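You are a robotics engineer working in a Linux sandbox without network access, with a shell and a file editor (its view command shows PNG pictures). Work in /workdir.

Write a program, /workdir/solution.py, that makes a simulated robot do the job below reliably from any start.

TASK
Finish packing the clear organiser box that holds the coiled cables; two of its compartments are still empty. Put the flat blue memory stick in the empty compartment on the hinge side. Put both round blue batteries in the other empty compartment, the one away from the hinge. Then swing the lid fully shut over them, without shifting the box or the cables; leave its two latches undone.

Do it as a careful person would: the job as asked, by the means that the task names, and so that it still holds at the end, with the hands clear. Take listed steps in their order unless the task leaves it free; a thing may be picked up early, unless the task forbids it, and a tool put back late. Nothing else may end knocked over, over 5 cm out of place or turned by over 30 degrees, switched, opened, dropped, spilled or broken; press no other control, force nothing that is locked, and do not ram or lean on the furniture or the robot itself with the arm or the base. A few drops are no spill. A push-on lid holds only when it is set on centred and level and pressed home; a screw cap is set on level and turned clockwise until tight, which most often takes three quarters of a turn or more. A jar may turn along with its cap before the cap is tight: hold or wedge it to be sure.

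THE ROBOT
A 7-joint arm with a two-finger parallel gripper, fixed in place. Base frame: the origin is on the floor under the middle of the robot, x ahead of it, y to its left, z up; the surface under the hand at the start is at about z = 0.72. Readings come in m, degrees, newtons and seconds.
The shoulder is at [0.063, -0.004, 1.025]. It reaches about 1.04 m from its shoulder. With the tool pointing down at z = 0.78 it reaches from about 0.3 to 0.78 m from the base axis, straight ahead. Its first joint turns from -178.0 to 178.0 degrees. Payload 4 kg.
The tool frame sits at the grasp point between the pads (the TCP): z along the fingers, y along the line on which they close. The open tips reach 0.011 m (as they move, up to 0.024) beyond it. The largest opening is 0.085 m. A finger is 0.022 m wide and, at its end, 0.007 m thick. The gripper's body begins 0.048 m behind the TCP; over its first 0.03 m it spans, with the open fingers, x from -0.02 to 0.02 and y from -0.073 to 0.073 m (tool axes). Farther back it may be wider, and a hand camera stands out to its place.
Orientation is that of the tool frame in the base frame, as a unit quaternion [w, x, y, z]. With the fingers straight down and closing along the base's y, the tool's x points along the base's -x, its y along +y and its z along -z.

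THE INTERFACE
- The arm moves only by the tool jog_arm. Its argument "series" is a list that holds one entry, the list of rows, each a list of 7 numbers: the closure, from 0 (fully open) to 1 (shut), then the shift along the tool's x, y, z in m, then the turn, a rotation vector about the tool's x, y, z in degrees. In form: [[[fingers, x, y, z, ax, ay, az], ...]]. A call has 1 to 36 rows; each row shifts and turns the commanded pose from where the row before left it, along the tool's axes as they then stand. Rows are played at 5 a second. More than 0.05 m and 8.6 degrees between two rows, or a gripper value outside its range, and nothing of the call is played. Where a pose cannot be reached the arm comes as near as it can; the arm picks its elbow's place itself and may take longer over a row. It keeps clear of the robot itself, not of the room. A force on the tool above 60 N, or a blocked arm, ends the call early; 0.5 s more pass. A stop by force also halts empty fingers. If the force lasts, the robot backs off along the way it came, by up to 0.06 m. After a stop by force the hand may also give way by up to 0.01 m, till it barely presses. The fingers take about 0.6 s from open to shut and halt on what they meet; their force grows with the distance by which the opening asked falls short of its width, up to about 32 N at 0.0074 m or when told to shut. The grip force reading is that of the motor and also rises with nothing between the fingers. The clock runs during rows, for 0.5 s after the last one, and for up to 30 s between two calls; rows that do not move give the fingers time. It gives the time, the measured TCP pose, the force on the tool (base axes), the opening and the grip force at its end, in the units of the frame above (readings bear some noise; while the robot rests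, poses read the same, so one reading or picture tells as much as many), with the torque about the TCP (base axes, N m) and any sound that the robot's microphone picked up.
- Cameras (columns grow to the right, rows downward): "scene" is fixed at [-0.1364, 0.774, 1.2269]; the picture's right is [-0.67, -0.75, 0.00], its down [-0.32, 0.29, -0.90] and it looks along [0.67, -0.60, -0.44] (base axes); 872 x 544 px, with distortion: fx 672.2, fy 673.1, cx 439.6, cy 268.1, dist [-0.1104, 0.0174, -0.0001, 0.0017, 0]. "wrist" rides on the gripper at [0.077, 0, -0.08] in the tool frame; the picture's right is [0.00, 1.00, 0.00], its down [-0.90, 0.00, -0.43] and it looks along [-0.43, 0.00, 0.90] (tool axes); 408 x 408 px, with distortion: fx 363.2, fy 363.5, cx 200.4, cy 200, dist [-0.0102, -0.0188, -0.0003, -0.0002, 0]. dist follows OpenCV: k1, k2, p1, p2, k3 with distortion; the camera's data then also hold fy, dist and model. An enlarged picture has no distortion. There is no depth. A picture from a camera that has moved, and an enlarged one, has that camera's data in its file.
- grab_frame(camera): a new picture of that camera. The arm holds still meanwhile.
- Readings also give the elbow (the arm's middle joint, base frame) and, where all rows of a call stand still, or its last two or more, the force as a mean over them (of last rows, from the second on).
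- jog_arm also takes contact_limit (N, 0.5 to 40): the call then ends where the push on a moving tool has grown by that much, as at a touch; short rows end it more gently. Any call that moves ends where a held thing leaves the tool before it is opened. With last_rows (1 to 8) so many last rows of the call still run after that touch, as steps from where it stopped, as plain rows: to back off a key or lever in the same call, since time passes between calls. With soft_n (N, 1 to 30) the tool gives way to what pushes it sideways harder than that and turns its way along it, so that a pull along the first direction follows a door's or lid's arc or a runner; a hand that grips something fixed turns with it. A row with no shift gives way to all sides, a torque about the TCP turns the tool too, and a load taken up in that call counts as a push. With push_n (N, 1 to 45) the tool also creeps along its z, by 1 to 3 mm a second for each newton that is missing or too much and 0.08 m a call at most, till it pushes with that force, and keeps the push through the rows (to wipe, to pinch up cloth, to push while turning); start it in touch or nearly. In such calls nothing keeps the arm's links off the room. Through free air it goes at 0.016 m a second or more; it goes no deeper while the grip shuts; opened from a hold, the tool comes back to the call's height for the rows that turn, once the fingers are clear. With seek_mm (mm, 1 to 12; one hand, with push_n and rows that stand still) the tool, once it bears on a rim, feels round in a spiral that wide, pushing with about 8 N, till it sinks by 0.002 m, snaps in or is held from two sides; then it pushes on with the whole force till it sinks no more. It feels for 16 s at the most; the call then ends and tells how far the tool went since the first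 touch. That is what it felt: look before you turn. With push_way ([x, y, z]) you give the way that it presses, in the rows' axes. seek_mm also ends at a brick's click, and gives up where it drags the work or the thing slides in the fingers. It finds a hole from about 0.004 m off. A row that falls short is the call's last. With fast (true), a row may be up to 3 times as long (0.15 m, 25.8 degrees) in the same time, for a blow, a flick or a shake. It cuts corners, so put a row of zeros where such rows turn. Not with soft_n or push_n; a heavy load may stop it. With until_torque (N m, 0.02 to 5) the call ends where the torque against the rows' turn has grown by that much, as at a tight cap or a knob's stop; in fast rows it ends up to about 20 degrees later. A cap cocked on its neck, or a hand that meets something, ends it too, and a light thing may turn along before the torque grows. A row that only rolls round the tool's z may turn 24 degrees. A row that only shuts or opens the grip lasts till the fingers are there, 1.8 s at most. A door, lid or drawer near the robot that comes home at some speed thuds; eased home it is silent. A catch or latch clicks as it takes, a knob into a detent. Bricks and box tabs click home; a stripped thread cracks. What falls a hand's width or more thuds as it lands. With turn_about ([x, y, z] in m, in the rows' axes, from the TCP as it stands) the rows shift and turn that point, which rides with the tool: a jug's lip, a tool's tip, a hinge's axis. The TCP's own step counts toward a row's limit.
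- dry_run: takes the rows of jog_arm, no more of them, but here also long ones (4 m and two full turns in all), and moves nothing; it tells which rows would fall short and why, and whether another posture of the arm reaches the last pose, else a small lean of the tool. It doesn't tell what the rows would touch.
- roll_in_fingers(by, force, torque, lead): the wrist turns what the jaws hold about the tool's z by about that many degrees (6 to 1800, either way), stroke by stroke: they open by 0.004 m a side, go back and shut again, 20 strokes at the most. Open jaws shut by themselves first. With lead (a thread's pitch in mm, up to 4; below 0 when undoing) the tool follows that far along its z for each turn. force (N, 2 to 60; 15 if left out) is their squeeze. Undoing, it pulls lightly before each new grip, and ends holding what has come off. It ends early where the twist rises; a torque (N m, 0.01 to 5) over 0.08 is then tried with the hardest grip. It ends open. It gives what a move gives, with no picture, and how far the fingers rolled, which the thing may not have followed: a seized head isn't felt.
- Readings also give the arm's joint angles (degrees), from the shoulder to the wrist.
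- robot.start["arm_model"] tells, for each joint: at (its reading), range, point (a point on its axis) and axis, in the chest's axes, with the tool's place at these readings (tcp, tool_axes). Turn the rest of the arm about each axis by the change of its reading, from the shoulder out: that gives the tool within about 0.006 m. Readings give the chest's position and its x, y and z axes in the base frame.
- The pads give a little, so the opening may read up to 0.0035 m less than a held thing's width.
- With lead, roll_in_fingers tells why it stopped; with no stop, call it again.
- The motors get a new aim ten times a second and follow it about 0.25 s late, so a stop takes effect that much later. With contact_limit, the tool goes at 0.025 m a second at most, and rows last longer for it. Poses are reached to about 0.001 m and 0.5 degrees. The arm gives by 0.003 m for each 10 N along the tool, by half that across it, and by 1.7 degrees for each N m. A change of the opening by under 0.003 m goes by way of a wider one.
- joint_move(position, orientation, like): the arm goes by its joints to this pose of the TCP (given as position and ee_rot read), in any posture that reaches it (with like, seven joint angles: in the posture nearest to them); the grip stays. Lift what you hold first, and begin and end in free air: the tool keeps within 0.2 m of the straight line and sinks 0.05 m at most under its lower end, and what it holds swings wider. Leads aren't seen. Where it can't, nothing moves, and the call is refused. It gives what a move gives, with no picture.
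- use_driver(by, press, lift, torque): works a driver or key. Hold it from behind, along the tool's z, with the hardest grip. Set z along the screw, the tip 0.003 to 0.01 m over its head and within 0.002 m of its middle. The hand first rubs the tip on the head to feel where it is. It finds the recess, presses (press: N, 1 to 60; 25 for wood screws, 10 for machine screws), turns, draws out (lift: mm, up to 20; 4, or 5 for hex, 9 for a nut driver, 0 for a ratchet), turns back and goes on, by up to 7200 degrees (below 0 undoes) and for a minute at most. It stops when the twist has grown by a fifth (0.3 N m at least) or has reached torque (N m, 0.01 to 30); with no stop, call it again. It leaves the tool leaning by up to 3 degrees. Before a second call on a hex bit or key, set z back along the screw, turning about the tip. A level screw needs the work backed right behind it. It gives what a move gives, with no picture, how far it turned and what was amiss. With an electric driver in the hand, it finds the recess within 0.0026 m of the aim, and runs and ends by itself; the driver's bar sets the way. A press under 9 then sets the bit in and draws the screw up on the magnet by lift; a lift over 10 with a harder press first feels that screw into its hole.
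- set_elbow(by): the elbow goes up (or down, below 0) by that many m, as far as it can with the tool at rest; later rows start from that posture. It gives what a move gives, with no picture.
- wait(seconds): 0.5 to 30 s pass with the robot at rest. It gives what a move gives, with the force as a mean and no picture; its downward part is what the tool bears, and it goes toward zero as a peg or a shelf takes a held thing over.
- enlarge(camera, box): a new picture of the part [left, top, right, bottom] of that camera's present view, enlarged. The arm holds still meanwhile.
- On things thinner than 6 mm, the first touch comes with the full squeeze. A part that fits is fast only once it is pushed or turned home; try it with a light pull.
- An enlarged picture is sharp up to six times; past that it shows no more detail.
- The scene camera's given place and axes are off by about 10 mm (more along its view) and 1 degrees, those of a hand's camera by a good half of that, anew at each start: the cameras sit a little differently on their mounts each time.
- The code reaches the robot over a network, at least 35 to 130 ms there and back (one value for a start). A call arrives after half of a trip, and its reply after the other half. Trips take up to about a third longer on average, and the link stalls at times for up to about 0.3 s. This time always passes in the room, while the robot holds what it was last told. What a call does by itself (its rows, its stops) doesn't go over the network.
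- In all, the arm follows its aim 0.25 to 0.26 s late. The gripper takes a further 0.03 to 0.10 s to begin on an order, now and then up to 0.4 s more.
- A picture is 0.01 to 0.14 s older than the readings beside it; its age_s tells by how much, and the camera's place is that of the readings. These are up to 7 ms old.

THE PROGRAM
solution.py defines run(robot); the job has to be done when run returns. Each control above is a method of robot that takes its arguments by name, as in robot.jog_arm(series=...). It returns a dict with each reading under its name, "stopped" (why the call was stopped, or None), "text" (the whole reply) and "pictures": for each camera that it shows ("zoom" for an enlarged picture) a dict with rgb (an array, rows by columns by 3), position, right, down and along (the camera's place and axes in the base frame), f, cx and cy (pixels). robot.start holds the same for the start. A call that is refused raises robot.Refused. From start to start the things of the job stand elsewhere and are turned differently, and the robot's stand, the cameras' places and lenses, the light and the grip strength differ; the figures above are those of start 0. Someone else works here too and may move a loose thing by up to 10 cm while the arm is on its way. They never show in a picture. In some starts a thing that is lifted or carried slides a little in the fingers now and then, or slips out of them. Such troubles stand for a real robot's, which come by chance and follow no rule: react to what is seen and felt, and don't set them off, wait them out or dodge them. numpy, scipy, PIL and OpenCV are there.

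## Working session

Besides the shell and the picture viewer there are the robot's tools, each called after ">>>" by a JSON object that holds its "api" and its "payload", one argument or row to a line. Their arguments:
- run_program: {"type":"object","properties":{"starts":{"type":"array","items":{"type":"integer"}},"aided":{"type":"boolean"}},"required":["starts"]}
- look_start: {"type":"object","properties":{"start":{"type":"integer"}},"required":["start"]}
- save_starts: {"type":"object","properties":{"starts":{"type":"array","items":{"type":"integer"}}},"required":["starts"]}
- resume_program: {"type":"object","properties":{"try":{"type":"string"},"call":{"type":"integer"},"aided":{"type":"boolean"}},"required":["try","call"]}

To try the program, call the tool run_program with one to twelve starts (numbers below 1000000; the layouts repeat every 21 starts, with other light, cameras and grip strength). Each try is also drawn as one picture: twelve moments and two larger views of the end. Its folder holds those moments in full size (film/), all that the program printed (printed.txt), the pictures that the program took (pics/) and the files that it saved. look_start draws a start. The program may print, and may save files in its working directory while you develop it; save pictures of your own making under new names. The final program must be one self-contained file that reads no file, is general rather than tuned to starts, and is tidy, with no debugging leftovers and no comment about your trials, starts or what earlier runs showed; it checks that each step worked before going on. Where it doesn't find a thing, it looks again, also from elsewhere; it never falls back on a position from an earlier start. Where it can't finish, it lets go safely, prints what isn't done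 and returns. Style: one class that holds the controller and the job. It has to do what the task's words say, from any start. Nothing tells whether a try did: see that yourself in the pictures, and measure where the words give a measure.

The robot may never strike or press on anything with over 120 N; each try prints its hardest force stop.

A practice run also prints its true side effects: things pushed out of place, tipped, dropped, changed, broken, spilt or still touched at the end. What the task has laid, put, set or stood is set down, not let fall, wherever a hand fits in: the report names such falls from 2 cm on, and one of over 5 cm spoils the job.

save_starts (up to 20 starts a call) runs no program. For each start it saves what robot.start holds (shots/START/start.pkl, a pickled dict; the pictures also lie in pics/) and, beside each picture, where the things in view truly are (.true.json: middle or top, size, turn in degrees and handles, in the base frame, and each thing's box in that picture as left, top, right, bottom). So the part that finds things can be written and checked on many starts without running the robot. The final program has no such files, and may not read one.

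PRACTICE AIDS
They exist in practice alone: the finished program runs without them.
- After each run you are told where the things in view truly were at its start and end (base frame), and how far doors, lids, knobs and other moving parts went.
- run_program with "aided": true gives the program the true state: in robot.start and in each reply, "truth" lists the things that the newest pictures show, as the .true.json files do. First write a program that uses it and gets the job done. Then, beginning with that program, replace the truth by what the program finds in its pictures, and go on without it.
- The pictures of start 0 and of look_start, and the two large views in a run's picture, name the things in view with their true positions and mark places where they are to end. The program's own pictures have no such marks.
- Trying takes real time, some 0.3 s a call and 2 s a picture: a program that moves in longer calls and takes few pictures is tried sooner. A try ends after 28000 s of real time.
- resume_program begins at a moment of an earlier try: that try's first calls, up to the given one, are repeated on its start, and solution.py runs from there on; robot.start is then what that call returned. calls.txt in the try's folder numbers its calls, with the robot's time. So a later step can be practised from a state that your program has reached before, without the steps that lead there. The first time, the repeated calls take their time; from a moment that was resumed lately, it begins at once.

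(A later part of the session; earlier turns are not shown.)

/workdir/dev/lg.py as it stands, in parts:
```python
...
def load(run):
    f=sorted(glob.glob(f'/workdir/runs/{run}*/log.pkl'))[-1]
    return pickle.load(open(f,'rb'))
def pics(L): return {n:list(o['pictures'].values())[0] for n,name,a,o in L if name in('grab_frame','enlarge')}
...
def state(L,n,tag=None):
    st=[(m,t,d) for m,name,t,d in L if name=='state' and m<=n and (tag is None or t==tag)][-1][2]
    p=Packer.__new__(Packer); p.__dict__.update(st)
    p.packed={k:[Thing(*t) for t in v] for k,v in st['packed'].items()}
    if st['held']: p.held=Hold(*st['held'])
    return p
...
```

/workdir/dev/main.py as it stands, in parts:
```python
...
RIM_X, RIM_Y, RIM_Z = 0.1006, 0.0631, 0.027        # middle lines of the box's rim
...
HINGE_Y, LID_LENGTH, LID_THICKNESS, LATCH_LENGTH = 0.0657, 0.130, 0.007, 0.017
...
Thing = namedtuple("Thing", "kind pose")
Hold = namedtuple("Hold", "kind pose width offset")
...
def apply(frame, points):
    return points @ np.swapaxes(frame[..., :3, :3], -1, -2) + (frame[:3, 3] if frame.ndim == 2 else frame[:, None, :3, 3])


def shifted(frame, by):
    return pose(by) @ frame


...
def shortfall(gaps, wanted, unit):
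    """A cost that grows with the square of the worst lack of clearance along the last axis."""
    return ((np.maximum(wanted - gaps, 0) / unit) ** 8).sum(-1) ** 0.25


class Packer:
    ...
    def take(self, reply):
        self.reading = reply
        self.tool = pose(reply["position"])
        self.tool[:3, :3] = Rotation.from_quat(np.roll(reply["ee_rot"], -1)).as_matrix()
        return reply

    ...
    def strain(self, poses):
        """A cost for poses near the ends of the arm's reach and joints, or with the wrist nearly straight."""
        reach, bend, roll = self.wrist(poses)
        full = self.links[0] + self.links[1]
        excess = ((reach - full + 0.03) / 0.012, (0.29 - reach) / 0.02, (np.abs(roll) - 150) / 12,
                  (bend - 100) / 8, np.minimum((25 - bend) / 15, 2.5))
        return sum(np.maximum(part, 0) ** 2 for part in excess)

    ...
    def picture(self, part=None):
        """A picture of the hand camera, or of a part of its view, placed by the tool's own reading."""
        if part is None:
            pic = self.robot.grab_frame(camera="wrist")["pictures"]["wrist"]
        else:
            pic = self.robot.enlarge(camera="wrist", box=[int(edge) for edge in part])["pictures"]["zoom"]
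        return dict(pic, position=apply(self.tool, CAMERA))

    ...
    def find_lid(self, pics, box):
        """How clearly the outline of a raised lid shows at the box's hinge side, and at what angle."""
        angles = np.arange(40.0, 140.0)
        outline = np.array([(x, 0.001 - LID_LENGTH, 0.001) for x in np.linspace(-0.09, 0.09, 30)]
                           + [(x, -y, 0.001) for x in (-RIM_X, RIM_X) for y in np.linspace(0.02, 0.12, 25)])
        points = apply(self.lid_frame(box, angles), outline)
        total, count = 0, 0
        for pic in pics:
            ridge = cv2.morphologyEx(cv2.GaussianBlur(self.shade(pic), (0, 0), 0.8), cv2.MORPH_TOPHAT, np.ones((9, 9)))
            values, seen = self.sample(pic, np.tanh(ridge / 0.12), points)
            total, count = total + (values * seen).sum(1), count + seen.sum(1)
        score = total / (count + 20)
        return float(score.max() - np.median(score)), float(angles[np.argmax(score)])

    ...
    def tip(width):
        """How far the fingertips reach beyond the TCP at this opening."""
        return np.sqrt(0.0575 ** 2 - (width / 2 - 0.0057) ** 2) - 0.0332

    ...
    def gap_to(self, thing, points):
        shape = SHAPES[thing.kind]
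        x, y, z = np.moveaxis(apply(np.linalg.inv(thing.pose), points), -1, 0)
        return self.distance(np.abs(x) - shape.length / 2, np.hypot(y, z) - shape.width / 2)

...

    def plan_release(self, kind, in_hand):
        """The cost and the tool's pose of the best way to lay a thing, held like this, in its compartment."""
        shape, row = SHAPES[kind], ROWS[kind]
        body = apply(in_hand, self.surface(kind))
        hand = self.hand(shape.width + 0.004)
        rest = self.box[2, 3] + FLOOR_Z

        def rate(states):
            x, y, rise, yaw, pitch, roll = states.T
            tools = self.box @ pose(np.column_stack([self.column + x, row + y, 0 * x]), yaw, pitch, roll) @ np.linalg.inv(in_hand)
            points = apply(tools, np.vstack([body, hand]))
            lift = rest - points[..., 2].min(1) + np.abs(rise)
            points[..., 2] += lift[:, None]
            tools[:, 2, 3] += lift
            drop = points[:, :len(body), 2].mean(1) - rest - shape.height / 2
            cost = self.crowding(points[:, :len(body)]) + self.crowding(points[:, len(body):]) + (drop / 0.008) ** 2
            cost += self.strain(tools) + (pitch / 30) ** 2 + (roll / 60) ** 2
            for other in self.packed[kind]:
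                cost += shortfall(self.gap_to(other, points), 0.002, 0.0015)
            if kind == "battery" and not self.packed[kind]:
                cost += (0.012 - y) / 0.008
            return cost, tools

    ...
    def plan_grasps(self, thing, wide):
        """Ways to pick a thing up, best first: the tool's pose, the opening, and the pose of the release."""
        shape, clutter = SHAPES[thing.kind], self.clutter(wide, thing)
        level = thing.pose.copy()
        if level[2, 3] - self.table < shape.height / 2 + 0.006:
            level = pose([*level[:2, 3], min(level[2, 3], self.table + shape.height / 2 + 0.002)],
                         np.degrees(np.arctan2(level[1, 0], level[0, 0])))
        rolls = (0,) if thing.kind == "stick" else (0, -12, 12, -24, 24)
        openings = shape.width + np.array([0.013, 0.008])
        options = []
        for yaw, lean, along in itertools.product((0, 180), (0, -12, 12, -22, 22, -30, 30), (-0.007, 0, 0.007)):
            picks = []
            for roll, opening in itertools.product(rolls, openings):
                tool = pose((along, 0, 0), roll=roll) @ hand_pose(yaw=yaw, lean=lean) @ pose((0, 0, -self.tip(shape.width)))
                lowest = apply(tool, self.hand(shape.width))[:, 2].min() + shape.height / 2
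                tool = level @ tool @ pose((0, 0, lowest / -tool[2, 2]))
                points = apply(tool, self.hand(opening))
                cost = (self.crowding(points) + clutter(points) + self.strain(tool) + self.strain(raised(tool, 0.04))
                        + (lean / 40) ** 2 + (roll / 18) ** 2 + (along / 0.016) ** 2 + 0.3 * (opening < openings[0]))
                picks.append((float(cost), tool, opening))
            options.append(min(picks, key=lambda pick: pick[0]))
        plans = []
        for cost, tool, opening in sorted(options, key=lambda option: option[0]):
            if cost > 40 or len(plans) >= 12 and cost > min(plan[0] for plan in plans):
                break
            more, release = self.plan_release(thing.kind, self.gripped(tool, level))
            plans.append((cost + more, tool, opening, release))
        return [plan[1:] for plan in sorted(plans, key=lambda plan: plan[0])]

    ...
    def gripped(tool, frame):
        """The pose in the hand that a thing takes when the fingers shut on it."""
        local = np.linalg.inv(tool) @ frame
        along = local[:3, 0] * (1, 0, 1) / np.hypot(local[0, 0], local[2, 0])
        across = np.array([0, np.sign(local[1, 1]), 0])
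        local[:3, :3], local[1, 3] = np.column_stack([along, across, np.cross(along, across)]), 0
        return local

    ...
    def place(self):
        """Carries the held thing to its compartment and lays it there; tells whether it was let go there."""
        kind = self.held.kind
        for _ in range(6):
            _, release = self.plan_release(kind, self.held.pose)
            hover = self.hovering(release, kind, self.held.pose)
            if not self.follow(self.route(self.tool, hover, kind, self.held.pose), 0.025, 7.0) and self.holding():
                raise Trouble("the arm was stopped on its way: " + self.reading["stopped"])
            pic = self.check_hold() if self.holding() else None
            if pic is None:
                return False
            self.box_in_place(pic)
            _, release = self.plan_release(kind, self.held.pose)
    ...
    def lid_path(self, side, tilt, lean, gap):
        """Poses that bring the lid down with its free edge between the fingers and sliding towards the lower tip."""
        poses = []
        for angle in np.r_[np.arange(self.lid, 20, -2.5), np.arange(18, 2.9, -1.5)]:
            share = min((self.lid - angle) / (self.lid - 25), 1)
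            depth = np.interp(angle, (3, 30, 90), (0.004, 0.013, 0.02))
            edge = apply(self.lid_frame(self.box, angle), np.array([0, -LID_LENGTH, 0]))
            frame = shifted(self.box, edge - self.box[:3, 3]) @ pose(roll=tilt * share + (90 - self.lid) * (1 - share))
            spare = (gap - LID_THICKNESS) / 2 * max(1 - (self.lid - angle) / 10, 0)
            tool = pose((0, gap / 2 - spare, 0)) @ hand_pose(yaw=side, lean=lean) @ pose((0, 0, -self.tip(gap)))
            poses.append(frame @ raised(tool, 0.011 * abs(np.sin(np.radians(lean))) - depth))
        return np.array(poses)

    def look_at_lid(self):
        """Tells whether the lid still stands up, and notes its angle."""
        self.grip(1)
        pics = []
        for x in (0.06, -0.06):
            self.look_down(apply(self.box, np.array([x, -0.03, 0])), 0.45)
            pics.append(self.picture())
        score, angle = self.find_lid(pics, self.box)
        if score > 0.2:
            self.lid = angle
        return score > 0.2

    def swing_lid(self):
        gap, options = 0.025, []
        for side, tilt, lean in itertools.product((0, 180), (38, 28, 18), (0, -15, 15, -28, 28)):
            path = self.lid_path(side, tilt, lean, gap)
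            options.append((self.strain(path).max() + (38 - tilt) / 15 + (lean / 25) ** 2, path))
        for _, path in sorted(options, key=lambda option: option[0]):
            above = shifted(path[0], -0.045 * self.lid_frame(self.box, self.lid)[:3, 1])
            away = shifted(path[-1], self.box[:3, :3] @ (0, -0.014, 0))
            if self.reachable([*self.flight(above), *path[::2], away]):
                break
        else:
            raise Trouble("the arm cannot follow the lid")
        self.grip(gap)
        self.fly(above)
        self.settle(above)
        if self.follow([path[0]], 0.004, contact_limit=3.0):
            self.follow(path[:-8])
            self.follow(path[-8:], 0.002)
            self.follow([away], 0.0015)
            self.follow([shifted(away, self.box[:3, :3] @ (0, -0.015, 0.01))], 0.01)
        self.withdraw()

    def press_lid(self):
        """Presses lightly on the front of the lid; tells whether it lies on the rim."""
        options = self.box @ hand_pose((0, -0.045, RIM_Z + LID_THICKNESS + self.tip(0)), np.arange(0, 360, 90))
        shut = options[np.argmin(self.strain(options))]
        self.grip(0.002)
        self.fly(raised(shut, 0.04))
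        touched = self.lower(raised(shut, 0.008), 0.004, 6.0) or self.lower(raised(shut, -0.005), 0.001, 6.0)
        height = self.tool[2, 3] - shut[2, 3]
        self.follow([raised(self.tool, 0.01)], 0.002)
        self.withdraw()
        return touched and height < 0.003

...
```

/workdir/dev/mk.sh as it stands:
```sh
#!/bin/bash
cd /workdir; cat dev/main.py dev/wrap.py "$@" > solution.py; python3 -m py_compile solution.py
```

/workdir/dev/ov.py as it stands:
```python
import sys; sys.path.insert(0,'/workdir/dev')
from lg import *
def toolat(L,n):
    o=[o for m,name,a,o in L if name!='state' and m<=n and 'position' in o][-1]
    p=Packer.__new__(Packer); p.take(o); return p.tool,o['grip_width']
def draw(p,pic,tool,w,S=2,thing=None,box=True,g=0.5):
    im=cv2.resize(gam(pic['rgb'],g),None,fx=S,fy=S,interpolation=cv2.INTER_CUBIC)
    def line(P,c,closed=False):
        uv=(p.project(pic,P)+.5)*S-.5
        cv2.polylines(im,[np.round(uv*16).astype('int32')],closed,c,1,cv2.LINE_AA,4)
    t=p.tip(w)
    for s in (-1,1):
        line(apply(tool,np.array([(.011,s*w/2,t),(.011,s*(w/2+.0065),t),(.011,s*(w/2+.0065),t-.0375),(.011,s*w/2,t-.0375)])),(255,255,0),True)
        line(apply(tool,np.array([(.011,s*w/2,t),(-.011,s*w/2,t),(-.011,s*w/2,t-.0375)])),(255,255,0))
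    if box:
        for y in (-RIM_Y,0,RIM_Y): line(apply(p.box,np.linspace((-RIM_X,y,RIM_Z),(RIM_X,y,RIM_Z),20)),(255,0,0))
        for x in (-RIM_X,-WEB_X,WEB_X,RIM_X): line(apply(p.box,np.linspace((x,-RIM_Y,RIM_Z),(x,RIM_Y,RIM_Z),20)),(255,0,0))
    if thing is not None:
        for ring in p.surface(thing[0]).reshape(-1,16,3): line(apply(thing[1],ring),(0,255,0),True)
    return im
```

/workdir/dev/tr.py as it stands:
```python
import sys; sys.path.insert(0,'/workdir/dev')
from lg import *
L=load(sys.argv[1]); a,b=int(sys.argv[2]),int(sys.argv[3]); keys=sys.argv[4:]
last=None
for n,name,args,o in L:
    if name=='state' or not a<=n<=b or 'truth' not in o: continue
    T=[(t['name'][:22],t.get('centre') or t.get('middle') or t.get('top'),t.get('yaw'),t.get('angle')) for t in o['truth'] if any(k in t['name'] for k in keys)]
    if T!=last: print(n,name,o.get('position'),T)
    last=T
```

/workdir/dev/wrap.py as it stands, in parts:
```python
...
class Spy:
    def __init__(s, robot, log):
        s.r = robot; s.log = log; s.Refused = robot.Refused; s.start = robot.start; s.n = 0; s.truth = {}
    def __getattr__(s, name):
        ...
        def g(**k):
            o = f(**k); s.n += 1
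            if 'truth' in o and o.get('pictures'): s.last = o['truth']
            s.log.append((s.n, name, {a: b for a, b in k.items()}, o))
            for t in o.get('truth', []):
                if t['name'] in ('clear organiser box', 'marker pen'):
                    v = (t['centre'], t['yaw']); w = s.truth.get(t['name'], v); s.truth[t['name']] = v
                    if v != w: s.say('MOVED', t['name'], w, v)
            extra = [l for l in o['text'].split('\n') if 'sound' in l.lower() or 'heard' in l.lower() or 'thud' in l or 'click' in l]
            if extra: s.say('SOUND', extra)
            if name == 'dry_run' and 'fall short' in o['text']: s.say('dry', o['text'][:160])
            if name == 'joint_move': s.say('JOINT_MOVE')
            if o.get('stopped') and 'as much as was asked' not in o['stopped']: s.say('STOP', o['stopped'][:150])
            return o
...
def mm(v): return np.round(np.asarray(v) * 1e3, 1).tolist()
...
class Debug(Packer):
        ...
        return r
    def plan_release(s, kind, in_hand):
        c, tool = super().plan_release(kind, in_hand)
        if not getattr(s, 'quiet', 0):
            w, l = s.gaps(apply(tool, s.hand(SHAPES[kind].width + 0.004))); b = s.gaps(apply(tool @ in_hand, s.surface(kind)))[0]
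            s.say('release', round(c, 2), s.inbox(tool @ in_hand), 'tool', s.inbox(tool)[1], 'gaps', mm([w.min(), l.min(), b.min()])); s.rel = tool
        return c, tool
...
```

View /workdir/v/s.png

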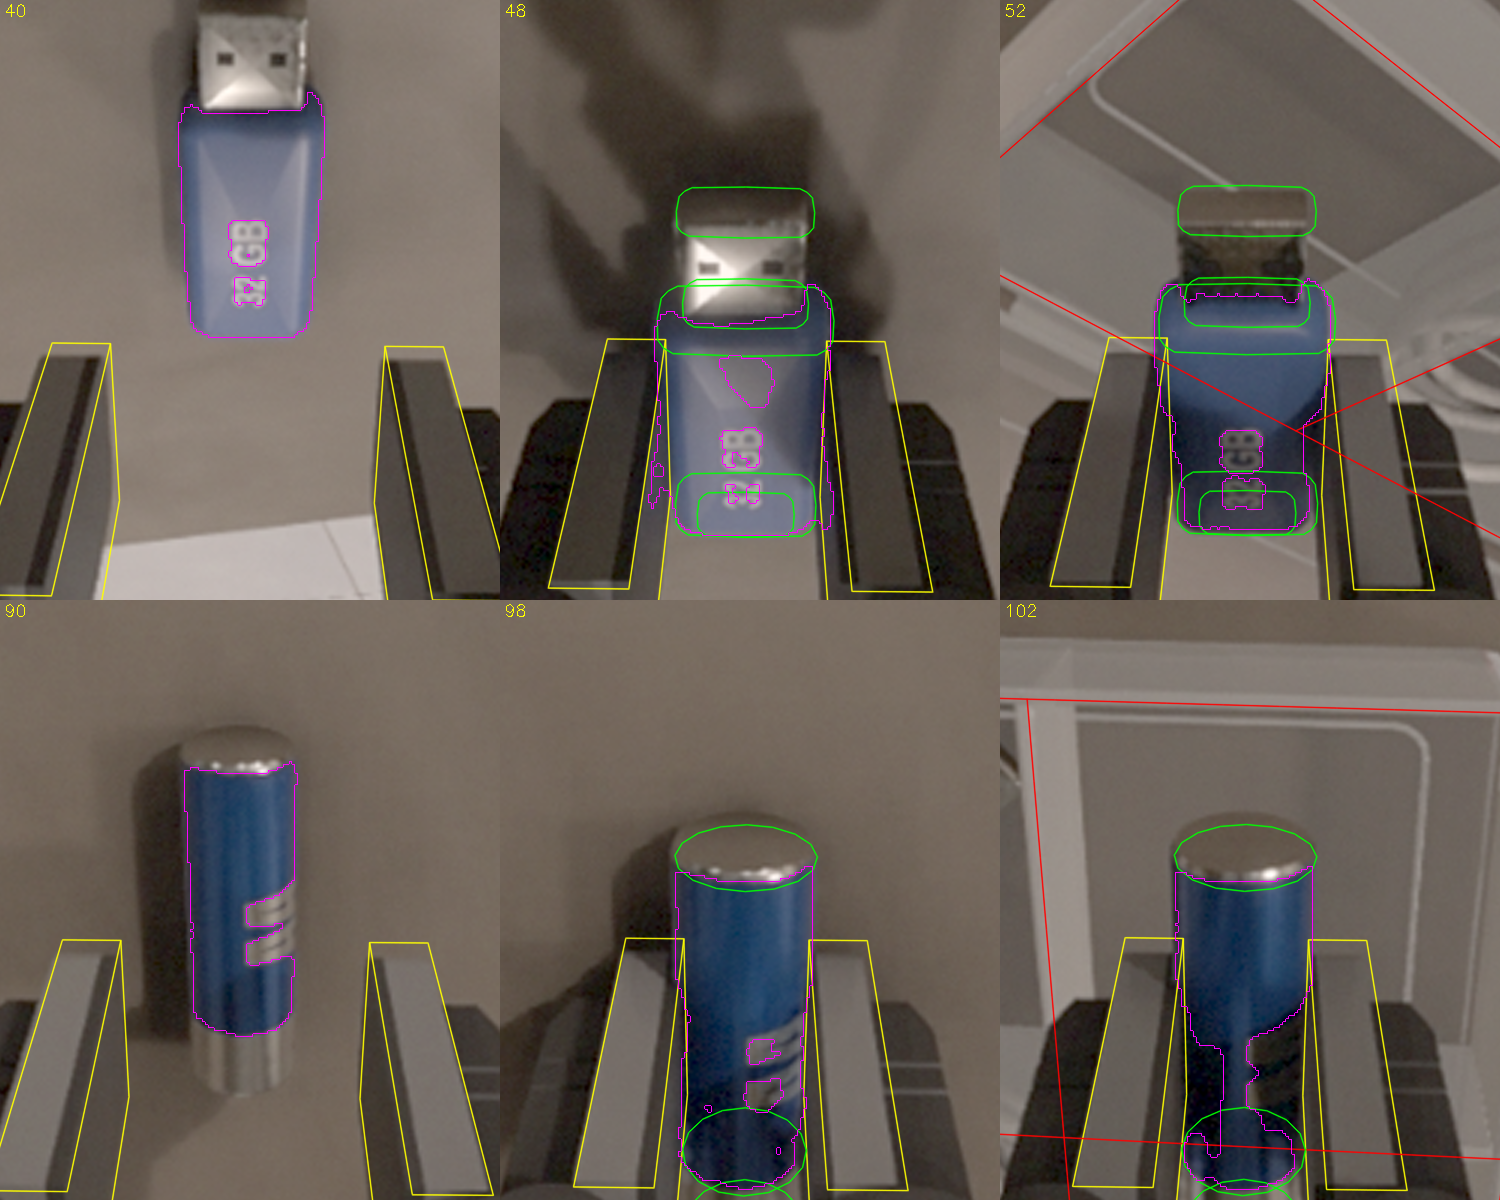

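```bash
cd /workdir; python3 - <<'E'
s=open('dev/main.py').read()
def rep(a,b,n=1):
    global s
    assert s.count(a)==n,(s.count(a),a)
    s=s.replace(a,b)
rep('''    def plan_release(self, kind, in_hand):
        """The cost and the tool's pose of the best way to lay a thing, held like this, in its compartment."""
''','''    def plan_release(self, kind, in_hand, start):
        """The cost and the tool's pose of the best way to lay a thing, held like this, in its compartment."""
''')
rep('''            cost += self.strain(tools) + (pitch / 30) ** 2 + (roll / 60) ** 2
''','''            cost += self.strain(tools) + (pitch / 30) ** 2 + (roll / 60) ** 2 + (1 - tools[:, :3, 0] @ start[:3, 0]) / 10
''')
rep("self.plan_release(thing.kind, self.gripped(tool, level))","self.plan_release(thing.kind, self.gripped(tool, level), tool)")
rep("self.plan_release(kind, self.held.pose)","self.plan_release(kind, self.held.pose, self.tool)",2)
open('dev/main.py','w').write(s)
s=open('dev/wrap.py').read()
rep('''    def plan_release(s, kind, in_hand):
        c, tool = super().plan_release(kind, in_hand)
''','''    def truly(s, kind):
        T = [t for t in getattr(s.robot, 'now', []) if t['name'] == {'stick': 'usb stick', 'battery': 'aa battery'}[kind]]
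        if not T or not s.held: return ''
        t = min(T, key=lambda t: np.linalg.norm(t['centre'] - s.tool[:3, 3])); f = s.tool @ s.held.pose
        return f"true-est {mm((t['centre'] - f[:3, 3]) @ f[:3, :3])} tilt {t.get('tilt')} est {np.degrees(np.arcsin(f[2, 0])):.0f}"
    def plan_release(s, kind, in_hand, *a):
        c, tool = super().plan_release(kind, in_hand, *a)
''')
rep("mm([w.min(), l.min(), b.min()]));","mm([w.min(), l.min(), b.min()]), s.truly(kind));")
rep("            if 'truth' in o and o.get('pictures'): s.last = o['truth']\n","            if 'truth' in o: s.now = o['truth']\n")
rep("        s.r = robot;","        s.now = []; s.r = robot;")
open('dev/wrap.py','w').write(s)
E
dev/mk.sh
```

```text
(no output)
```

>>> {"api": "run_program", "payload": {
  "starts": [3],
  "aided": true
}}

```text
start 3: the program ran to its end; ended at 387 s after 247 calls; force stops 0; side effects: none; picture: runs/014_start3/film.png
truly, at the start (base frame, m): usb stick middle [0.567, 0.332, 0.724], turned 74.0 degrees; organiser box back right compartment top [0.267, 0.459, 0.722], turned 0.0 degrees; aa battery middle [0.32, 0.309, 0.727], turned -24.0 degrees; organiser box front right compartment top [0.267, 0.396, 0.722], turned 0.0 degrees; aa battery middle [0.501, 0.534, 0.727], turned 43.0 degrees; organiser box lid middle [0.2, 0.497, 0.813], turned to 87.7 degrees (shut 0.0, open 200.0); marker pen middle [0.3, 0.237, 0.729], turned 0.0 degrees; coiled ivory cable small plug middle [0.21, 0.371, 0.734], turned -92.0 degrees; coiled ivory cable wide plug middle [0.206, 0.414, 0.734], turned -71.0 degrees; coiled ivory cable middle [0.198, 0.395, 0.727]; back middle coiled white cable wide plug middle [0.206, 0.445, 0.735], turned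 132.0 degrees; clear organiser box middle [0.2, 0.425, 0.733], turned 0.0 degrees
truly, at the end (base frame, m): usb stick middle [0.27, 0.46, 0.727], turned -48.0 degrees; organiser box back right compartment top [0.267, 0.462, 0.722], turned 0.0 degrees; aa battery middle [0.268, 0.398, 0.729], turned -3.0 degrees; organiser box front right compartment top [0.267, 0.399, 0.722], turned 0.0 degrees; aa battery middle [0.264, 0.422, 0.729], turned 1.0 degrees; organiser box lid middle [0.2, 0.43, 0.753], turned to -0.0 degrees (shut 0.0, open 200.0); left organiser box latch middle [0.144, 0.357, 0.75], turned to 88.0 degrees (shut 0.0, open 110.0); front left coiled white cable small plug middle [0.115, 0.422, 0.734], turned 104.0 degrees; front left coiled white cable wide plug middle [0.133, 0.384, 0.733], turned 123.0 degrees; back left coiled white cable small plug middle [0.119, 0.444, 0.733], turned -139.0 degrees; back left coiled white cable wide plug middle [0.15, 0.459, 0.734], turned -149.0 degrees; front left coiled white cable middle [0.135, 0.401, 0.727]; back left coiled white cable middle [0.131, 0.463, 0.727]; coiled ivory cable wide plug middle [0.206, 0.417, 0.734], turned -70.0 degrees; back middle coiled white cable small plug middle [0.181, 0.477, 0.734], turned 123.0 degrees; coiled ivory cable small plug middle [0.21, 0.375, 0.733], turned -92.0 degrees
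truly, parts that move: organiser box lid turns from 0 (shut) to 200 (open) degrees: 87.7 at the start, -0 to 87.8 on the way, -0 at the end; right organiser box latch turns from 0 (shut) to 110 (open) degrees: 88 at the start, 88 to 88 on the way, 88 at the end; left organiser box latch turns from 0 (shut) to 110 (open) degrees: 88 at the start, 88 to 88 on the way, 88 at the end; right bench drawer slides from 0 (shut) to 360 (open) mm: 0 at the start, 0 to 0 on the way, 0 at the end
Stopped: the lid is not fully shut. Not done: shutting the lid.
```

```bash
cd /workdir; cut -c1-200 runs/014_start3/dbg.txt | tail -n +22 | head -100
```

```text
[66] release 0.25 ([67.6, 31.4, 7.6], [-49.0, 3.0, 2.2]) tool [-48.1, 24.7, -177.6] gaps [4.2, 10.7, 4.0] true-est [0.9, -0.2, -0.1] tilt 0 est -0
[69]   fit 1 stick [-0.5, 0.1, -2.6] [-0.8, -1.1] misfit 0.8
[71]   fit 1 stick [-0.5, 0.1, -2.6] [-0.8, -1.1] misfit 0.8
[73]   fit 1 stick [-0.5, 0.2, -2.6] [-0.8, -1.1] misfit 0.8
[73]   fit_box 1 [-0.5, 0.4, -0.3] 0.1 [23, 34] 
[73] release 0.28 ([69.0, 31.4, 6.6], [-49.7, 0.0, 3.0]) tool [-47.7, 22.8, -176.7] gaps [3.9, 10.4, 3.8] true-est [1.0, -0.0, 2.7] tilt 4 est -2
[79]   lower False [-0.5, -0.7, -0.1] 0.018
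[80]   lower False [0.2, 0.3, -1.0] 0.018
[82] PLACE True [58.7, 42.6, 10.2, 105.9, -52.9, 36.9, -54.9]
[91]   fit_box 1 [0.3, 0.2, -0.3] -0.1 [56, 66] 
[91]   fit 2 stick [0.1, 0.2, 0.1] [0.2, -0.0] misfit 0.3
[91] STOCK {'stick': [([69.8, 29.8, 4.9], [-47.8, 0.0, 0.0])], 'battery': []}
[99]   fit 2 battery [-0.7, 0.1, -0.1] [-0.1, -0.0] misfit 0.5
[99] inspect [325.4, 305.9] ('battery', [318.9, 308.6, 726.6], [156.2, -0.0, 0.0])
[99] grasp [0.0, 0.0, 17.1] [-180.0, -0.0, -180.0] 27.3 n 39 t 3.3
[104]   lower False [0.4, 0.3, -0.7] 0.0274
[105]   fit 1 battery [1.8, -0.7, -1.6] [0.2, 1.0] misfit 0.6
[110]   lower False [-0.3, -1.3, -0.0] 0.0274
[112]   lower True [1.1, 0.3, 3.1] 0.0274
[115]   fit 1 battery [0.4, -0.0, -0.0] [-0.0, 0.1] misfit 1.1
[116] PICK True 0.014 [54.2, 35.4, 6.0, 114.3, -6.7, 30.6, -67.4] t 177.0
[116] release 1.12 ([66.8, -28.0, 9.1], [177.0, -0.0, -0.7]) tool [-3.0, 0.0, -179.3] gaps [4.2, 25.2, 6.2] true-est [-0.9, 0.2, 0.2] tilt 1 est -0
[119]   fit 1 battery [-0.3, -0.3, 0.1] [-0.0, -0.0] misfit 0.2
[119]   fit_box 1 [0.5, 0.2, 0.5] 0.0 [30, 29] 
[119] release 1.08 ([66.8, -28.0, 9.1], [177.7, 0.0, 0.0]) tool [-2.2, -0.0, 180.0] gaps [4.4, 24.4, 6.2] true-est [-1.0, 0.4, 0.0] tilt 1 est 0
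[126]   lower False [0.4, -0.0, -1.2] 0.014
[127]   lower False [0.6, 1.1, 0.6] 0.014
[129] PLACE True [63.1, 39.8, 1.5, 105.8, -2.1, 34.2, -62.9]
[138]   fit_box 1 [-0.2, -0.1, 0.3] 0.0 [56, 69] 
[138]   fit 2 stick [-0.1, 0.1, 0.1] [-0.4, 0.0] misfit 0.3
[138]   fit 2 battery [1.0, 0.3, -0.0] [0.3, -0.0] misfit 0.6
[138] STOCK {'stick': [([69.9, 29.6, 4.6], [-47.9, -0.0, 0.0])], 'battery': [([67.6, -29.4, 7.2], [177.3, -0.0, 0.0])]}
[143] inspect [323.7, 306.4] None
[146] inspect [417.0, 126.3] None
[156]   fit 2 battery [0.4, -0.3, -0.0] [-0.2, -0.0] misfit 0.5
[156] inspect [504.6, 361.9] ('battery', [500.3, 533.2, 726.6], [-137.6, 0.0, 0.0])
[156] grasp [-0.0, 0.0, 17.1] [180.0, 0.0, 180.0] 27.3 n 21 t 5.5
[161]   lower False [-0.4, 0.2, -0.3] 0.0276
[162]   fit 1 battery [1.6, -0.3, -1.6] [0.3, 1.0] misfit 0.6
[164]   lower False [0.7, -0.5, 0.1] 0.0276
[166]   lower True [-0.4, -0.1, 3.0] 0.0276
[169]   fit 1 battery [0.3, 0.0, -0.0] [0.0, 0.1] misfit 1.1
[170] PICK True 0.0141 [46.7, 68.5, -13.3, 38.4, 12.7, 73.9, -12.9] t 253.0
[170] release 2.45 ([65.7, -30.4, 21.3], [-157.5, 0.0, -1.5]) tool [22.5, 0.1, -178.5] gaps [5.1, 30.5, 4.6] true-est [-1.7, -0.4, 0.8] tilt 1 est -0
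[173]   fit 1 battery [-1.6, -0.1, 1.9] [0.1, 1.8] misfit 0.2
[173]   fit_box 1 [0.5, 0.8, -0.0] -0.1 [31, 28] 
[173] release 2.78 ([66.0, -29.4, 22.3], [-165.0, -0.7, 0.0]) tool [14.9, 2.6, 180.0] gaps [4.6, 25.1, 4.8] true-est [0.4, 0.6, -1.2] tilt 1 est -2
[178]   lower False [0.0, -0.3, -0.2] 0.0141
[179]   lower False [1.1, 1.5, 1.0] 0.0141
[181] PLACE True [56.4, 39.8, -6.7, 103.2, 3.0, 38.9, -49.2]
[190]   fit_box 1 [-0.3, 0.2, -0.0] -0.0 [61, 68] 
[190]   fit 2 stick [0.2, 0.2, 0.1] [-0.3, 0.0] misfit 0.4
[190]   fit 2 battery [1.2, -0.1, 0.1] [-0.4, -0.0] misfit 0.8
[190]   fit 2 battery [-1.5, -0.0, 0.1] [-0.2, 0.0] misfit 0.6
[190] STOCK {'stick': [([70.2, 29.4, 4.7], [-48.0, -0.0, 0.0])], 'battery': [([67.7, -32.8, 7.3], [176.9, -0.0, 0.0]), ([63.6, -9.6, 7.3], [-178.3, -0.0, 0.0])]}
[195] lid [ 0.58 88.  ]
[201] MOVED clear organiser box ([0.2, 0.425, 0.733], 0.0) ([0.2, 0.426, 0.733], 0.0)
[202] MOVED clear organiser box ([0.2, 0.426, 0.733], 0.0) ([0.2, 0.429, 0.733], 0.0)
[202] SOUND ['heard: thud']
[206] SWUNG [-8.6, 24.8, -63.5, 125.2, -13.8, 31.9, -35.8]
[211] lid [ 0.25 56.  ]
[224] SWUNG [-12.6, 33.2, -75.7, 125.0, 9.1, 30.9, -59.6]
[229] lid [ 0.26 56.  ]
[240] SWUNG [-15.2, 39.0, -82.8, 124.9, 22.1, 32.9, -72.8]
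[245] lid [ 0.27 56.  ]
```

```bash
cd /workdir; head -22 runs/014_start3/dbg.txt | cut -c1-170; python3 - <<'E'
import sys; sys.path.insert(0,'/workdir/dev')
from ov import *
L=load('014');p=state(L,196)
for n,name,a,o in L:
    if name=='jog_arm' and 196<n<208:
        t,w=toolat(L,n); g=np.linalg.inv(p.box)@t
        print(n,len(a['series'][0]),(g[:3,3]*1e3).round(1),Rotation.from_matrix(g[:3,:3]).as_euler('ZYX',True).round(1),w,o['wrist_force'],o['stopped'],[t for t in o['truth'] if 'lid' in t['name']][0])
E
```

```text
[16]   fit_box 5 [1.1, 2.9, -0.6] 0.4 [379, 377] [3.1, 0.8, 1.2, 11.4, -9.2, -0.6]
[16] lid [ 0.52 88.  ]
[16] lid [ 0.12 47.  ]
[18]   fit_box 6 [-0.0, 0.0, 0.1] 0.6 [426, 435] [1.1, 0.3, 1.2, 9.6, -3.2, -10.5]
[18] measure_box True ([199.8, 426.5, 719.5], [-0.0, 0.0, 0.0], 88.0, 0.0668, [1.1, 0.3, 1.2, 9.6, -3.2, -10.5])
[26]   fit 2 battery [-0.7, 0.4, -0.1] [-0.5, -0.0] misfit 0.6
[26] inspect [320.6, 298.5] ('battery', [320.2, 309.1, 726.6], [155.8, -0.0, 0.0])
[34]   fit 2 stick [0.1, -0.1, 0.0] [0.0, 0.0] misfit 0.2
[34] inspect [560.8, 321.9] ('stick', [567.4, 332.3, 724.1], [73.6, 0.0, 0.0])
[34] grasp [1.9, -0.0, 22.1] [0.0, 22.0, 180.0] 31.0 n 25 t 2.2
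[39]   lower False [-0.5, -0.0, 0.5] 0.0306
[40] PICK False 0.0306 [42.2, 71.4, 10.9, 36.2, 2.4, 90.3, 35.7] t 74.5
[52]   fit 2 stick [0.0, 0.1, -0.0] [0.1, -0.0] misfit 0.3
[52] inspect [565.4, 325.8] ('stick', [507.8, 367.7, 724.0], [61.9, -0.0, 0.0])
[52] grasp [1.9, -0.0, 22.1] [0.0, 22.0, 180.0] 31.0 n 16 t 1.8
[57]   lower False [0.0, -0.2, -0.5] 0.0316
[58]   fit 1 stick [-1.8, 0.3, -0.8] [-0.2, -1.0] misfit 0.4
[60]   lower False [-0.8, 0.3, 0.4] 0.0316
[62]   lower True [0.0, 1.1, 2.8] 0.0316
[65]   fit 1 stick [-0.6, -0.0, 0.2] [0.0, 0.0] misfit 1.1
[66] PICK True 0.018 [45.2, 68.8, 7.4, 39.9, 0.8, 92.2, 20.2] t 108.9
[66] release 0.25 ([67.6, 31.4, 7.6], [-49.0, 3.0, 2.2]) tool [-48.1, 24.7, -177.6] gaps [4.2, 10.7, 4.0] true-est [0.9, -0.2, -0.1] tilt 0 est -0
197 1 [-94.5 -24.9 344.4] [ -11.4  -25.7 -179.9] 0.0246 [-0.6, -0.6, 0.0] None {'name': 'organiser box lid', 'centre': [0.2, 0.497, 0.813], 'handles': [[0.2, 0.492, 0.877]], 'moves': 'turns', 'axis': [-1.0, 0.0, 0.0], 'pivot': [0.2, 0.493, 0.747], 'now': 87.8, 'shut_open': [0.0, 200.0]}
198 10 [  6.8  64.6 205.5] [   0.3   14.9 -178.1] 0.0246 [-0.4, 0.2, 0.3] None {'name': 'organiser box lid', 'centre': [0.2, 0.497, 0.813], 'handles': [[0.2, 0.492, 0.877]], 'moves': 'turns', 'axis': [-1.0, 0.0, 0.0], 'pivot': [0.2, 0.493, 0.747], 'now': 87.8, 'shut_open': [0.0, 200.0]}
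199 2 [  6.1  62.6 208. ] [   0.9   15.  -178. ] 0.0246 [0.7, 0.7, 0.5] None {'name': 'organiser box lid', 'centre': [0.2, 0.497, 0.813], 'handles': [[0.2, 0.492, 0.877]], 'moves': 'turns', 'axis': [-1.0, 0.0, 0.0], 'pivot': [0.2, 0.493, 0.747], 'now': 87.8, 'shut_open': [0.0, 200.0]}
200 12 [  5.5  64.3 163.5] [   0.5   15.2 -177.7] 0.0246 [-1.0, -0.9, -0.9] None {'name': 'organiser box lid', 'centre': [0.2, 0.497, 0.813], 'handles': [[0.2, 0.492, 0.877]], 'moves': 'turns', 'axis': [-1.0, 0.0, 0.0], 'pivot': [0.2, 0.493, 0.747], 'now': 87.8, 'shut_open': [0.0, 200.0]}
201 31 [  6.9 -58.6  82.9] [   7.4   13.  -151.2] 0.0251 [1.3, -1.2, 0.4] None {'name': 'organiser box lid', 'centre': [0.2, 0.431, 0.769], 'handles': [[0.2, 0.368, 0.782]], 'moves': 'turns', 'axis': [-1.0, 0.0, 0.0], 'pivot': [0.2, 0.493, 0.747], 'now': 13.8, 'shut_open': [0.0, 200.0]}
202 16 [  6.5 -62.5  58.9] [   6.9   13.  -151.2] 0.0245 [0.1, -0.1, 0.8] None {'name': 'organiser box lid', 'centre': [0.2, 0.43, 0.753], 'handles': [[0.2, 0.366, 0.751]], 'moves': 'turns', 'axis': [-1.0, 0.0, 0.0], 'pivot': [0.2, 0.496, 0.747], 'now': -0.0, 'shut_open': [0.0, 200.0]}
203 10 [  6.5 -76.5  59.5] [   7.4   13.3 -151.2] 0.0245 [0.1, -0.1, -0.7] None {'name': 'organiser box lid', 'centre': [0.2, 0.43, 0.753], 'handles': [[0.2, 0.366, 0.751]], 'moves': 'turns', 'axis': [-1.0, 0.0, 0.0], 'pivot': [0.2, 0.496, 0.747], 'now': -0.0, 'shut_open': [0.0, 200.0]}
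204 2 [  6.3 -92.6  69.8] [   7.1   13.4 -151. ] 0.0245 [0.2, 1.0, 0.2] None {'name': 'organiser box lid', 'centre': [0.2, 0.43, 0.753], 'handles': [[0.2, 0.366, 0.751]], 'moves': 'turns', 'axis': [-1.0, 0.0, 0.0], 'pivot': [0.2, 0.496, 0.747], 'now': -0.0, 'shut_open': [0.0, 200.0]}
205 4 [  6.4 -93.   98.4] [   7.1   13.4 -151.2] 0.0245 [0.5, 0.5, -0.1] None {'name': 'organiser box lid', 'centre': [0.2, 0.43, 0.753], 'handles': [[0.2, 0.366, 0.751]], 'moves': 'turns', 'axis': [-1.0, 0.0, 0.0], 'pivot': [0.2, 0.496, 0.747], 'now': -0.0, 'shut_open': [0.0, 200.0]}
206 5 [  6.4 -93.9 215.4] [   6.9   13.2 -151.1] 0.0245 [0.9, -0.7, 0.5] None {'name': 'organiser box lid', 'centre': [0.2, 0.43, 0.753], 'handles': [[0.2, 0.366, 0.751]], 'moves': 'turns', 'axis': [-1.0, 0.0, 0.0], 'pivot': [0.2, 0.496, 0.747], 'now': -0.0, 'shut_open': [0.0, 200.0]}
207 1 [  6.6 -94.2 215.2] [   7.1   13.3 -151.1] 0.0848 [0.0, 0.3, -0.7] None {'name': 'organiser box lid', 'centre': [0.2, 0.43, 0.753], 'handles': [[0.2, 0.366, 0.751]], 'moves': 'turns', 'axis': [-1.0, 0.0, 0.0], 'pivot': [0.2, 0.496, 0.747], 'now': -0.0, 'shut_open': [0.0, 200.0]}
```

View /workdir/runs/014_start3/film.png

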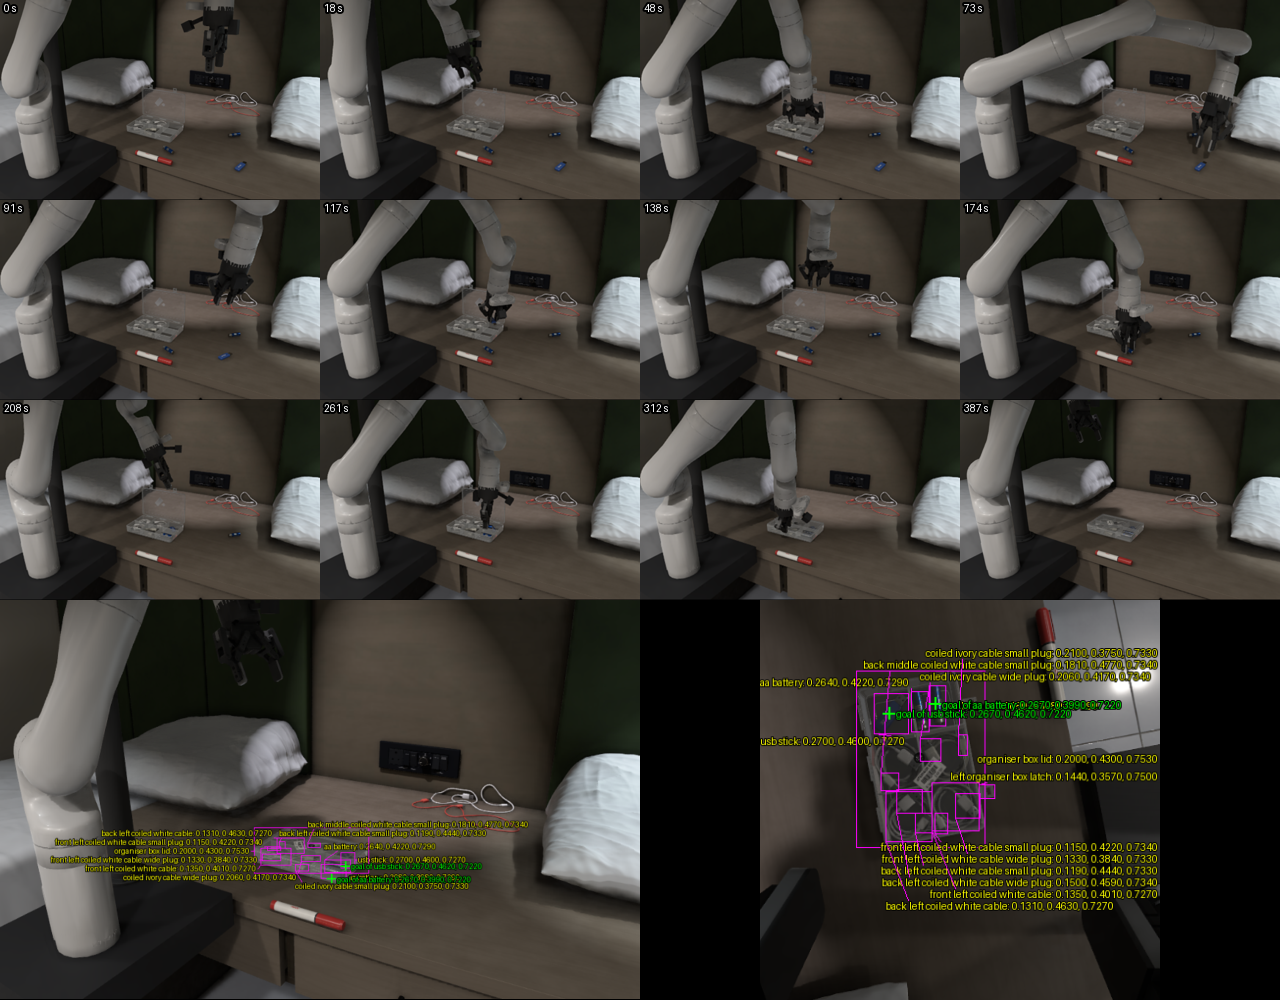

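```bash
cd /workdir
python3 - <<'E'
s=open('dev/main.py').read()
def rep(a,b,n=1):
    global s
    assert s.count(a)==n,(s.count(a),a)
    s=s.replace(a,b)
rep('''        """Poses that bring the lid down with its free edge between the fingers and sliding towards the lower tip."""
''','''        """Poses that bring the lid down with its free edge between the fingers.

        The edge rests on the lower finger, which keeps drawing back from the hinge so that it cannot wedge the box.
        """
''')
rep("np.interp(angle, (3, 30, 90), (0.004, 0.013, 0.02))","np.interp(angle, (3, 18, 35, 90), (0.003, 0.022, 0.030, 0.031))")
rep("spare = (gap - LID_THICKNESS) / 2 * max(1 - (self.lid - angle) / 10, 0)","spare = (gap - LID_THICKNESS) * np.interp(self.lid - angle, (0, 10, 22, 40), (0.7, 1, 1, 0))")
rep("gap, options = 0.025, []","gap, options = 0.046, []")
rep("(38, 28, 18), (0, -15, 15, -28, 28)","(50, 40, 30, 20), (0, -15, 15, -28, 28)")
rep("(38 - tilt) / 15","(50 - tilt) / 20")
rep("angles = np.arange(40.0, 140.0)","angles = np.arange(66.0, 140.0)")
rep("score > 0.2","score > 0.33",2)
rep("above = shifted(path[0], -0.045 *","above = shifted(path[0], -0.055 *")
open('dev/main.py','w').write(s)
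E
cat > dev/res.sh <<'E'
#!/bin/bash
# res.sh RUNDIR N 'python code using job'
cd /workdir; cat > /tmp/extra.py <<EOF
def custom(job):
    L = pickle.load(open('/workdir/runs/$1/log.pkl', 'rb'))
    st = [d for m, name, t, d in L if name == 'state' and m <= $2][-1]
    job.__dict__.update({k: v for k, v in st.items() if k not in ('tool', 'reading')})
    job.packed = {k: [Thing(*t) for t in v] for k, v in st['packed'].items()}
    job.held = st['held'] and Hold(*st['held'])
    job.take(job.robot.wait(seconds=0.5))
    $3
_init = Packer.__init__
def _safe(self, robot):
    first = pickle.load(open('/workdir/shots/3/start.pkl', 'rb')); keep = robot.start
    robot.start = {**first, **{k: v for k, v in keep.items() if k != 'pictures'}}; _init(self, robot)
Packer.__init__ = _safe
EOF
dev/mk.sh /tmp/extra.py
E
chmod +x dev/res.sh; dev/res.sh 014_start3 195 'job.swing_lid(); job.say(job.look_at_lid()); job.press_lid()'
python3 - <<'E'
import sys; sys.path.insert(0,'/workdir/dev')
from lg import *
L=load('014');P=pics(L);p=state(L,195)
for ns in ((193,195),(209,211),(227,229),(243,245)): print(p.find_lid([P[n] for n in ns],p.box))
E
```

```text
(0.6023035101935792, 88.0)
(0.2177020459534519, 76.0)
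(0.21522986623975965, 76.0)
(0.2220093512623334, 76.0)
```

>>> {"api": "resume_program", "payload": {
  "try": "014_start3",
  "call": 195,
  "aided": true
}}

```text
start 3: the program ran to its end; ended at 345 s after 28 calls; force stops 0; side effects: none; picture: runs/015_start3/film.png
truly, at the start (base frame, m): usb stick middle [0.567, 0.332, 0.724], turned 74.0 degrees; organiser box back right compartment top [0.267, 0.459, 0.722], turned 0.0 degrees; aa battery middle [0.32, 0.309, 0.727], turned -24.0 degrees; organiser box front right compartment top [0.267, 0.396, 0.722], turned 0.0 degrees; aa battery middle [0.501, 0.534, 0.727], turned 43.0 degrees; organiser box lid middle [0.2, 0.497, 0.813], turned to 87.7 degrees (shut 0.0, open 200.0); marker pen middle [0.3, 0.237, 0.729], turned 0.0 degrees; coiled ivory cable small plug middle [0.21, 0.371, 0.734], turned -92.0 degrees; coiled ivory cable wide plug middle [0.206, 0.414, 0.734], turned -71.0 degrees; coiled ivory cable middle [0.198, 0.395, 0.727]; back middle coiled white cable wide plug middle [0.206, 0.445, 0.735], turned 132.0 degrees; clear organiser box middle [0.2, 0.425, 0.733], turned 0.0 degrees
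truly, at the end (base frame, m): usb stick middle [0.269, 0.457, 0.727], turned -48.0 degrees; organiser box back right compartment top [0.267, 0.459, 0.722], turned 0.0 degrees; aa battery middle [0.269, 0.402, 0.729], turned -3.0 degrees; organiser box front right compartment top [0.267, 0.396, 0.722], turned 0.0 degrees; aa battery middle [0.271, 0.381, 0.729], turned 11.0 degrees; organiser box lid middle [0.2, 0.427, 0.753], turned to -0.0 degrees (shut 0.0, open 200.0); left organiser box latch middle [0.144, 0.354, 0.75], turned to 88.0 degrees (shut 0.0, open 110.0); right organiser box latch middle [0.256, 0.354, 0.75], turned to 88.0 degrees (shut 0.0, open 110.0); coiled ivory cable small plug middle [0.21, 0.371, 0.734], turned -92.0 degrees; coiled ivory cable wide plug middle [0.206, 0.414, 0.734], turned -70.0 degrees; coiled ivory cable middle [0.198, 0.395, 0.727]; back middle coiled white cable wide plug middle [0.206, 0.446, 0.735], turned 132.0 degrees; clear organiser box middle [0.2, 0.425, 0.733], turned 0.0 degrees; front left coiled white cable wide plug middle [0.133, 0.381, 0.734], turned 123.0 degrees; back middle coiled white cable small plug middle [0.18, 0.471, 0.738], turned 131.0 degrees; front left coiled white cable middle [0.135, 0.398, 0.727]
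truly, parts that move: organiser box lid turns from 0 (shut) to 200 (open) degrees: 87.7 at the start, -0 to 87.8 on the way, -0 at the end; right bench drawer slides from 0 (shut) to 360 (open) mm: 0 at the start, 0 to 0 on the way, 0 at the end; left organiser box latch turns from 0 (shut) to 110 (open) degrees: 88 at the start, 88 to 88 on the way, 88 at the end; right organiser box latch turns from 0 (shut) to 110 (open) degrees: 88 at the start, 88 to 88 on the way, 88 at the end
```

```bash
cd /workdir; ls runs | tail -2; cut -c1-200 runs/015*/dbg.txt
```

```text
014_start3
015_start3
[11] SOUND ['heard: thud']
[14] SWUNG [-22.6, 50.7, -70.0, 127.9, -18.7, 27.9, -7.0]
[19] lid [ 0.25 75.  ]
[19] False
[23]   lower False [1.0, -0.1, -0.7] 0.0025
[25]   lower True [0.6, 0.8, 6.4] 0.0014
[28] PRESS True
```

```bash
cd /workdir; python3 - <<'E'
s=open('dev/main.py').read()
def rep(a,b,n=1):
    global s
    assert s.count(a)==n,(s.count(a),a)
    s=s.replace(a,b)
rep('''                cost += shortfall(self.gap_to(other, points), 0.002, 0.0015)
''','''                beside = apply(np.linalg.inv(other.pose) @ tools @ in_hand, np.array([[-0.025, 0, 0], [0.025, 0, 0]]))[..., 1]
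                cost += shortfall(self.gap_to(other, points), 0.001, 0.0015)
                cost += shortfall(beside * np.sign(beside.sum(1, keepdims=True) + 1e-9), 0.009, 0.003)
''')
rep("cost += (0.012 - y) / 0.008","cost += (0.012 - y) / 0.003")
rep("(0, -0.045, RIM_Z + LID_THICKNESS + self.tip(0))","(0, -0.045, RIM_Z + LID_THICKNESS + self.tip(0) + 0.001)")
rep("score > 0.33","score > 0.38",2)
open('dev/main.py','w').write(s)
E
dev/mk.sh
cat > dev/brief.sh <<'E'
#!/bin/bash
# brief.sh RUNPREFIX
for d in /workdir/runs/$1*; do echo "== $(basename $d)"; grep -vE "lower False|fit 2|fit_box|inspect .*\('|SWUNG|^\[[0-9]*\] grasp|PLACE True|PICK True" $d/dbg.txt | sed -e 's/, /,/g' -e 's/-0\.0\b/0/g' -e 's/\b0\.0\b/0/g' | cut -c1-${2:-170}; done
E
chmod +x dev/brief.sh
```

```text
(no output)
```

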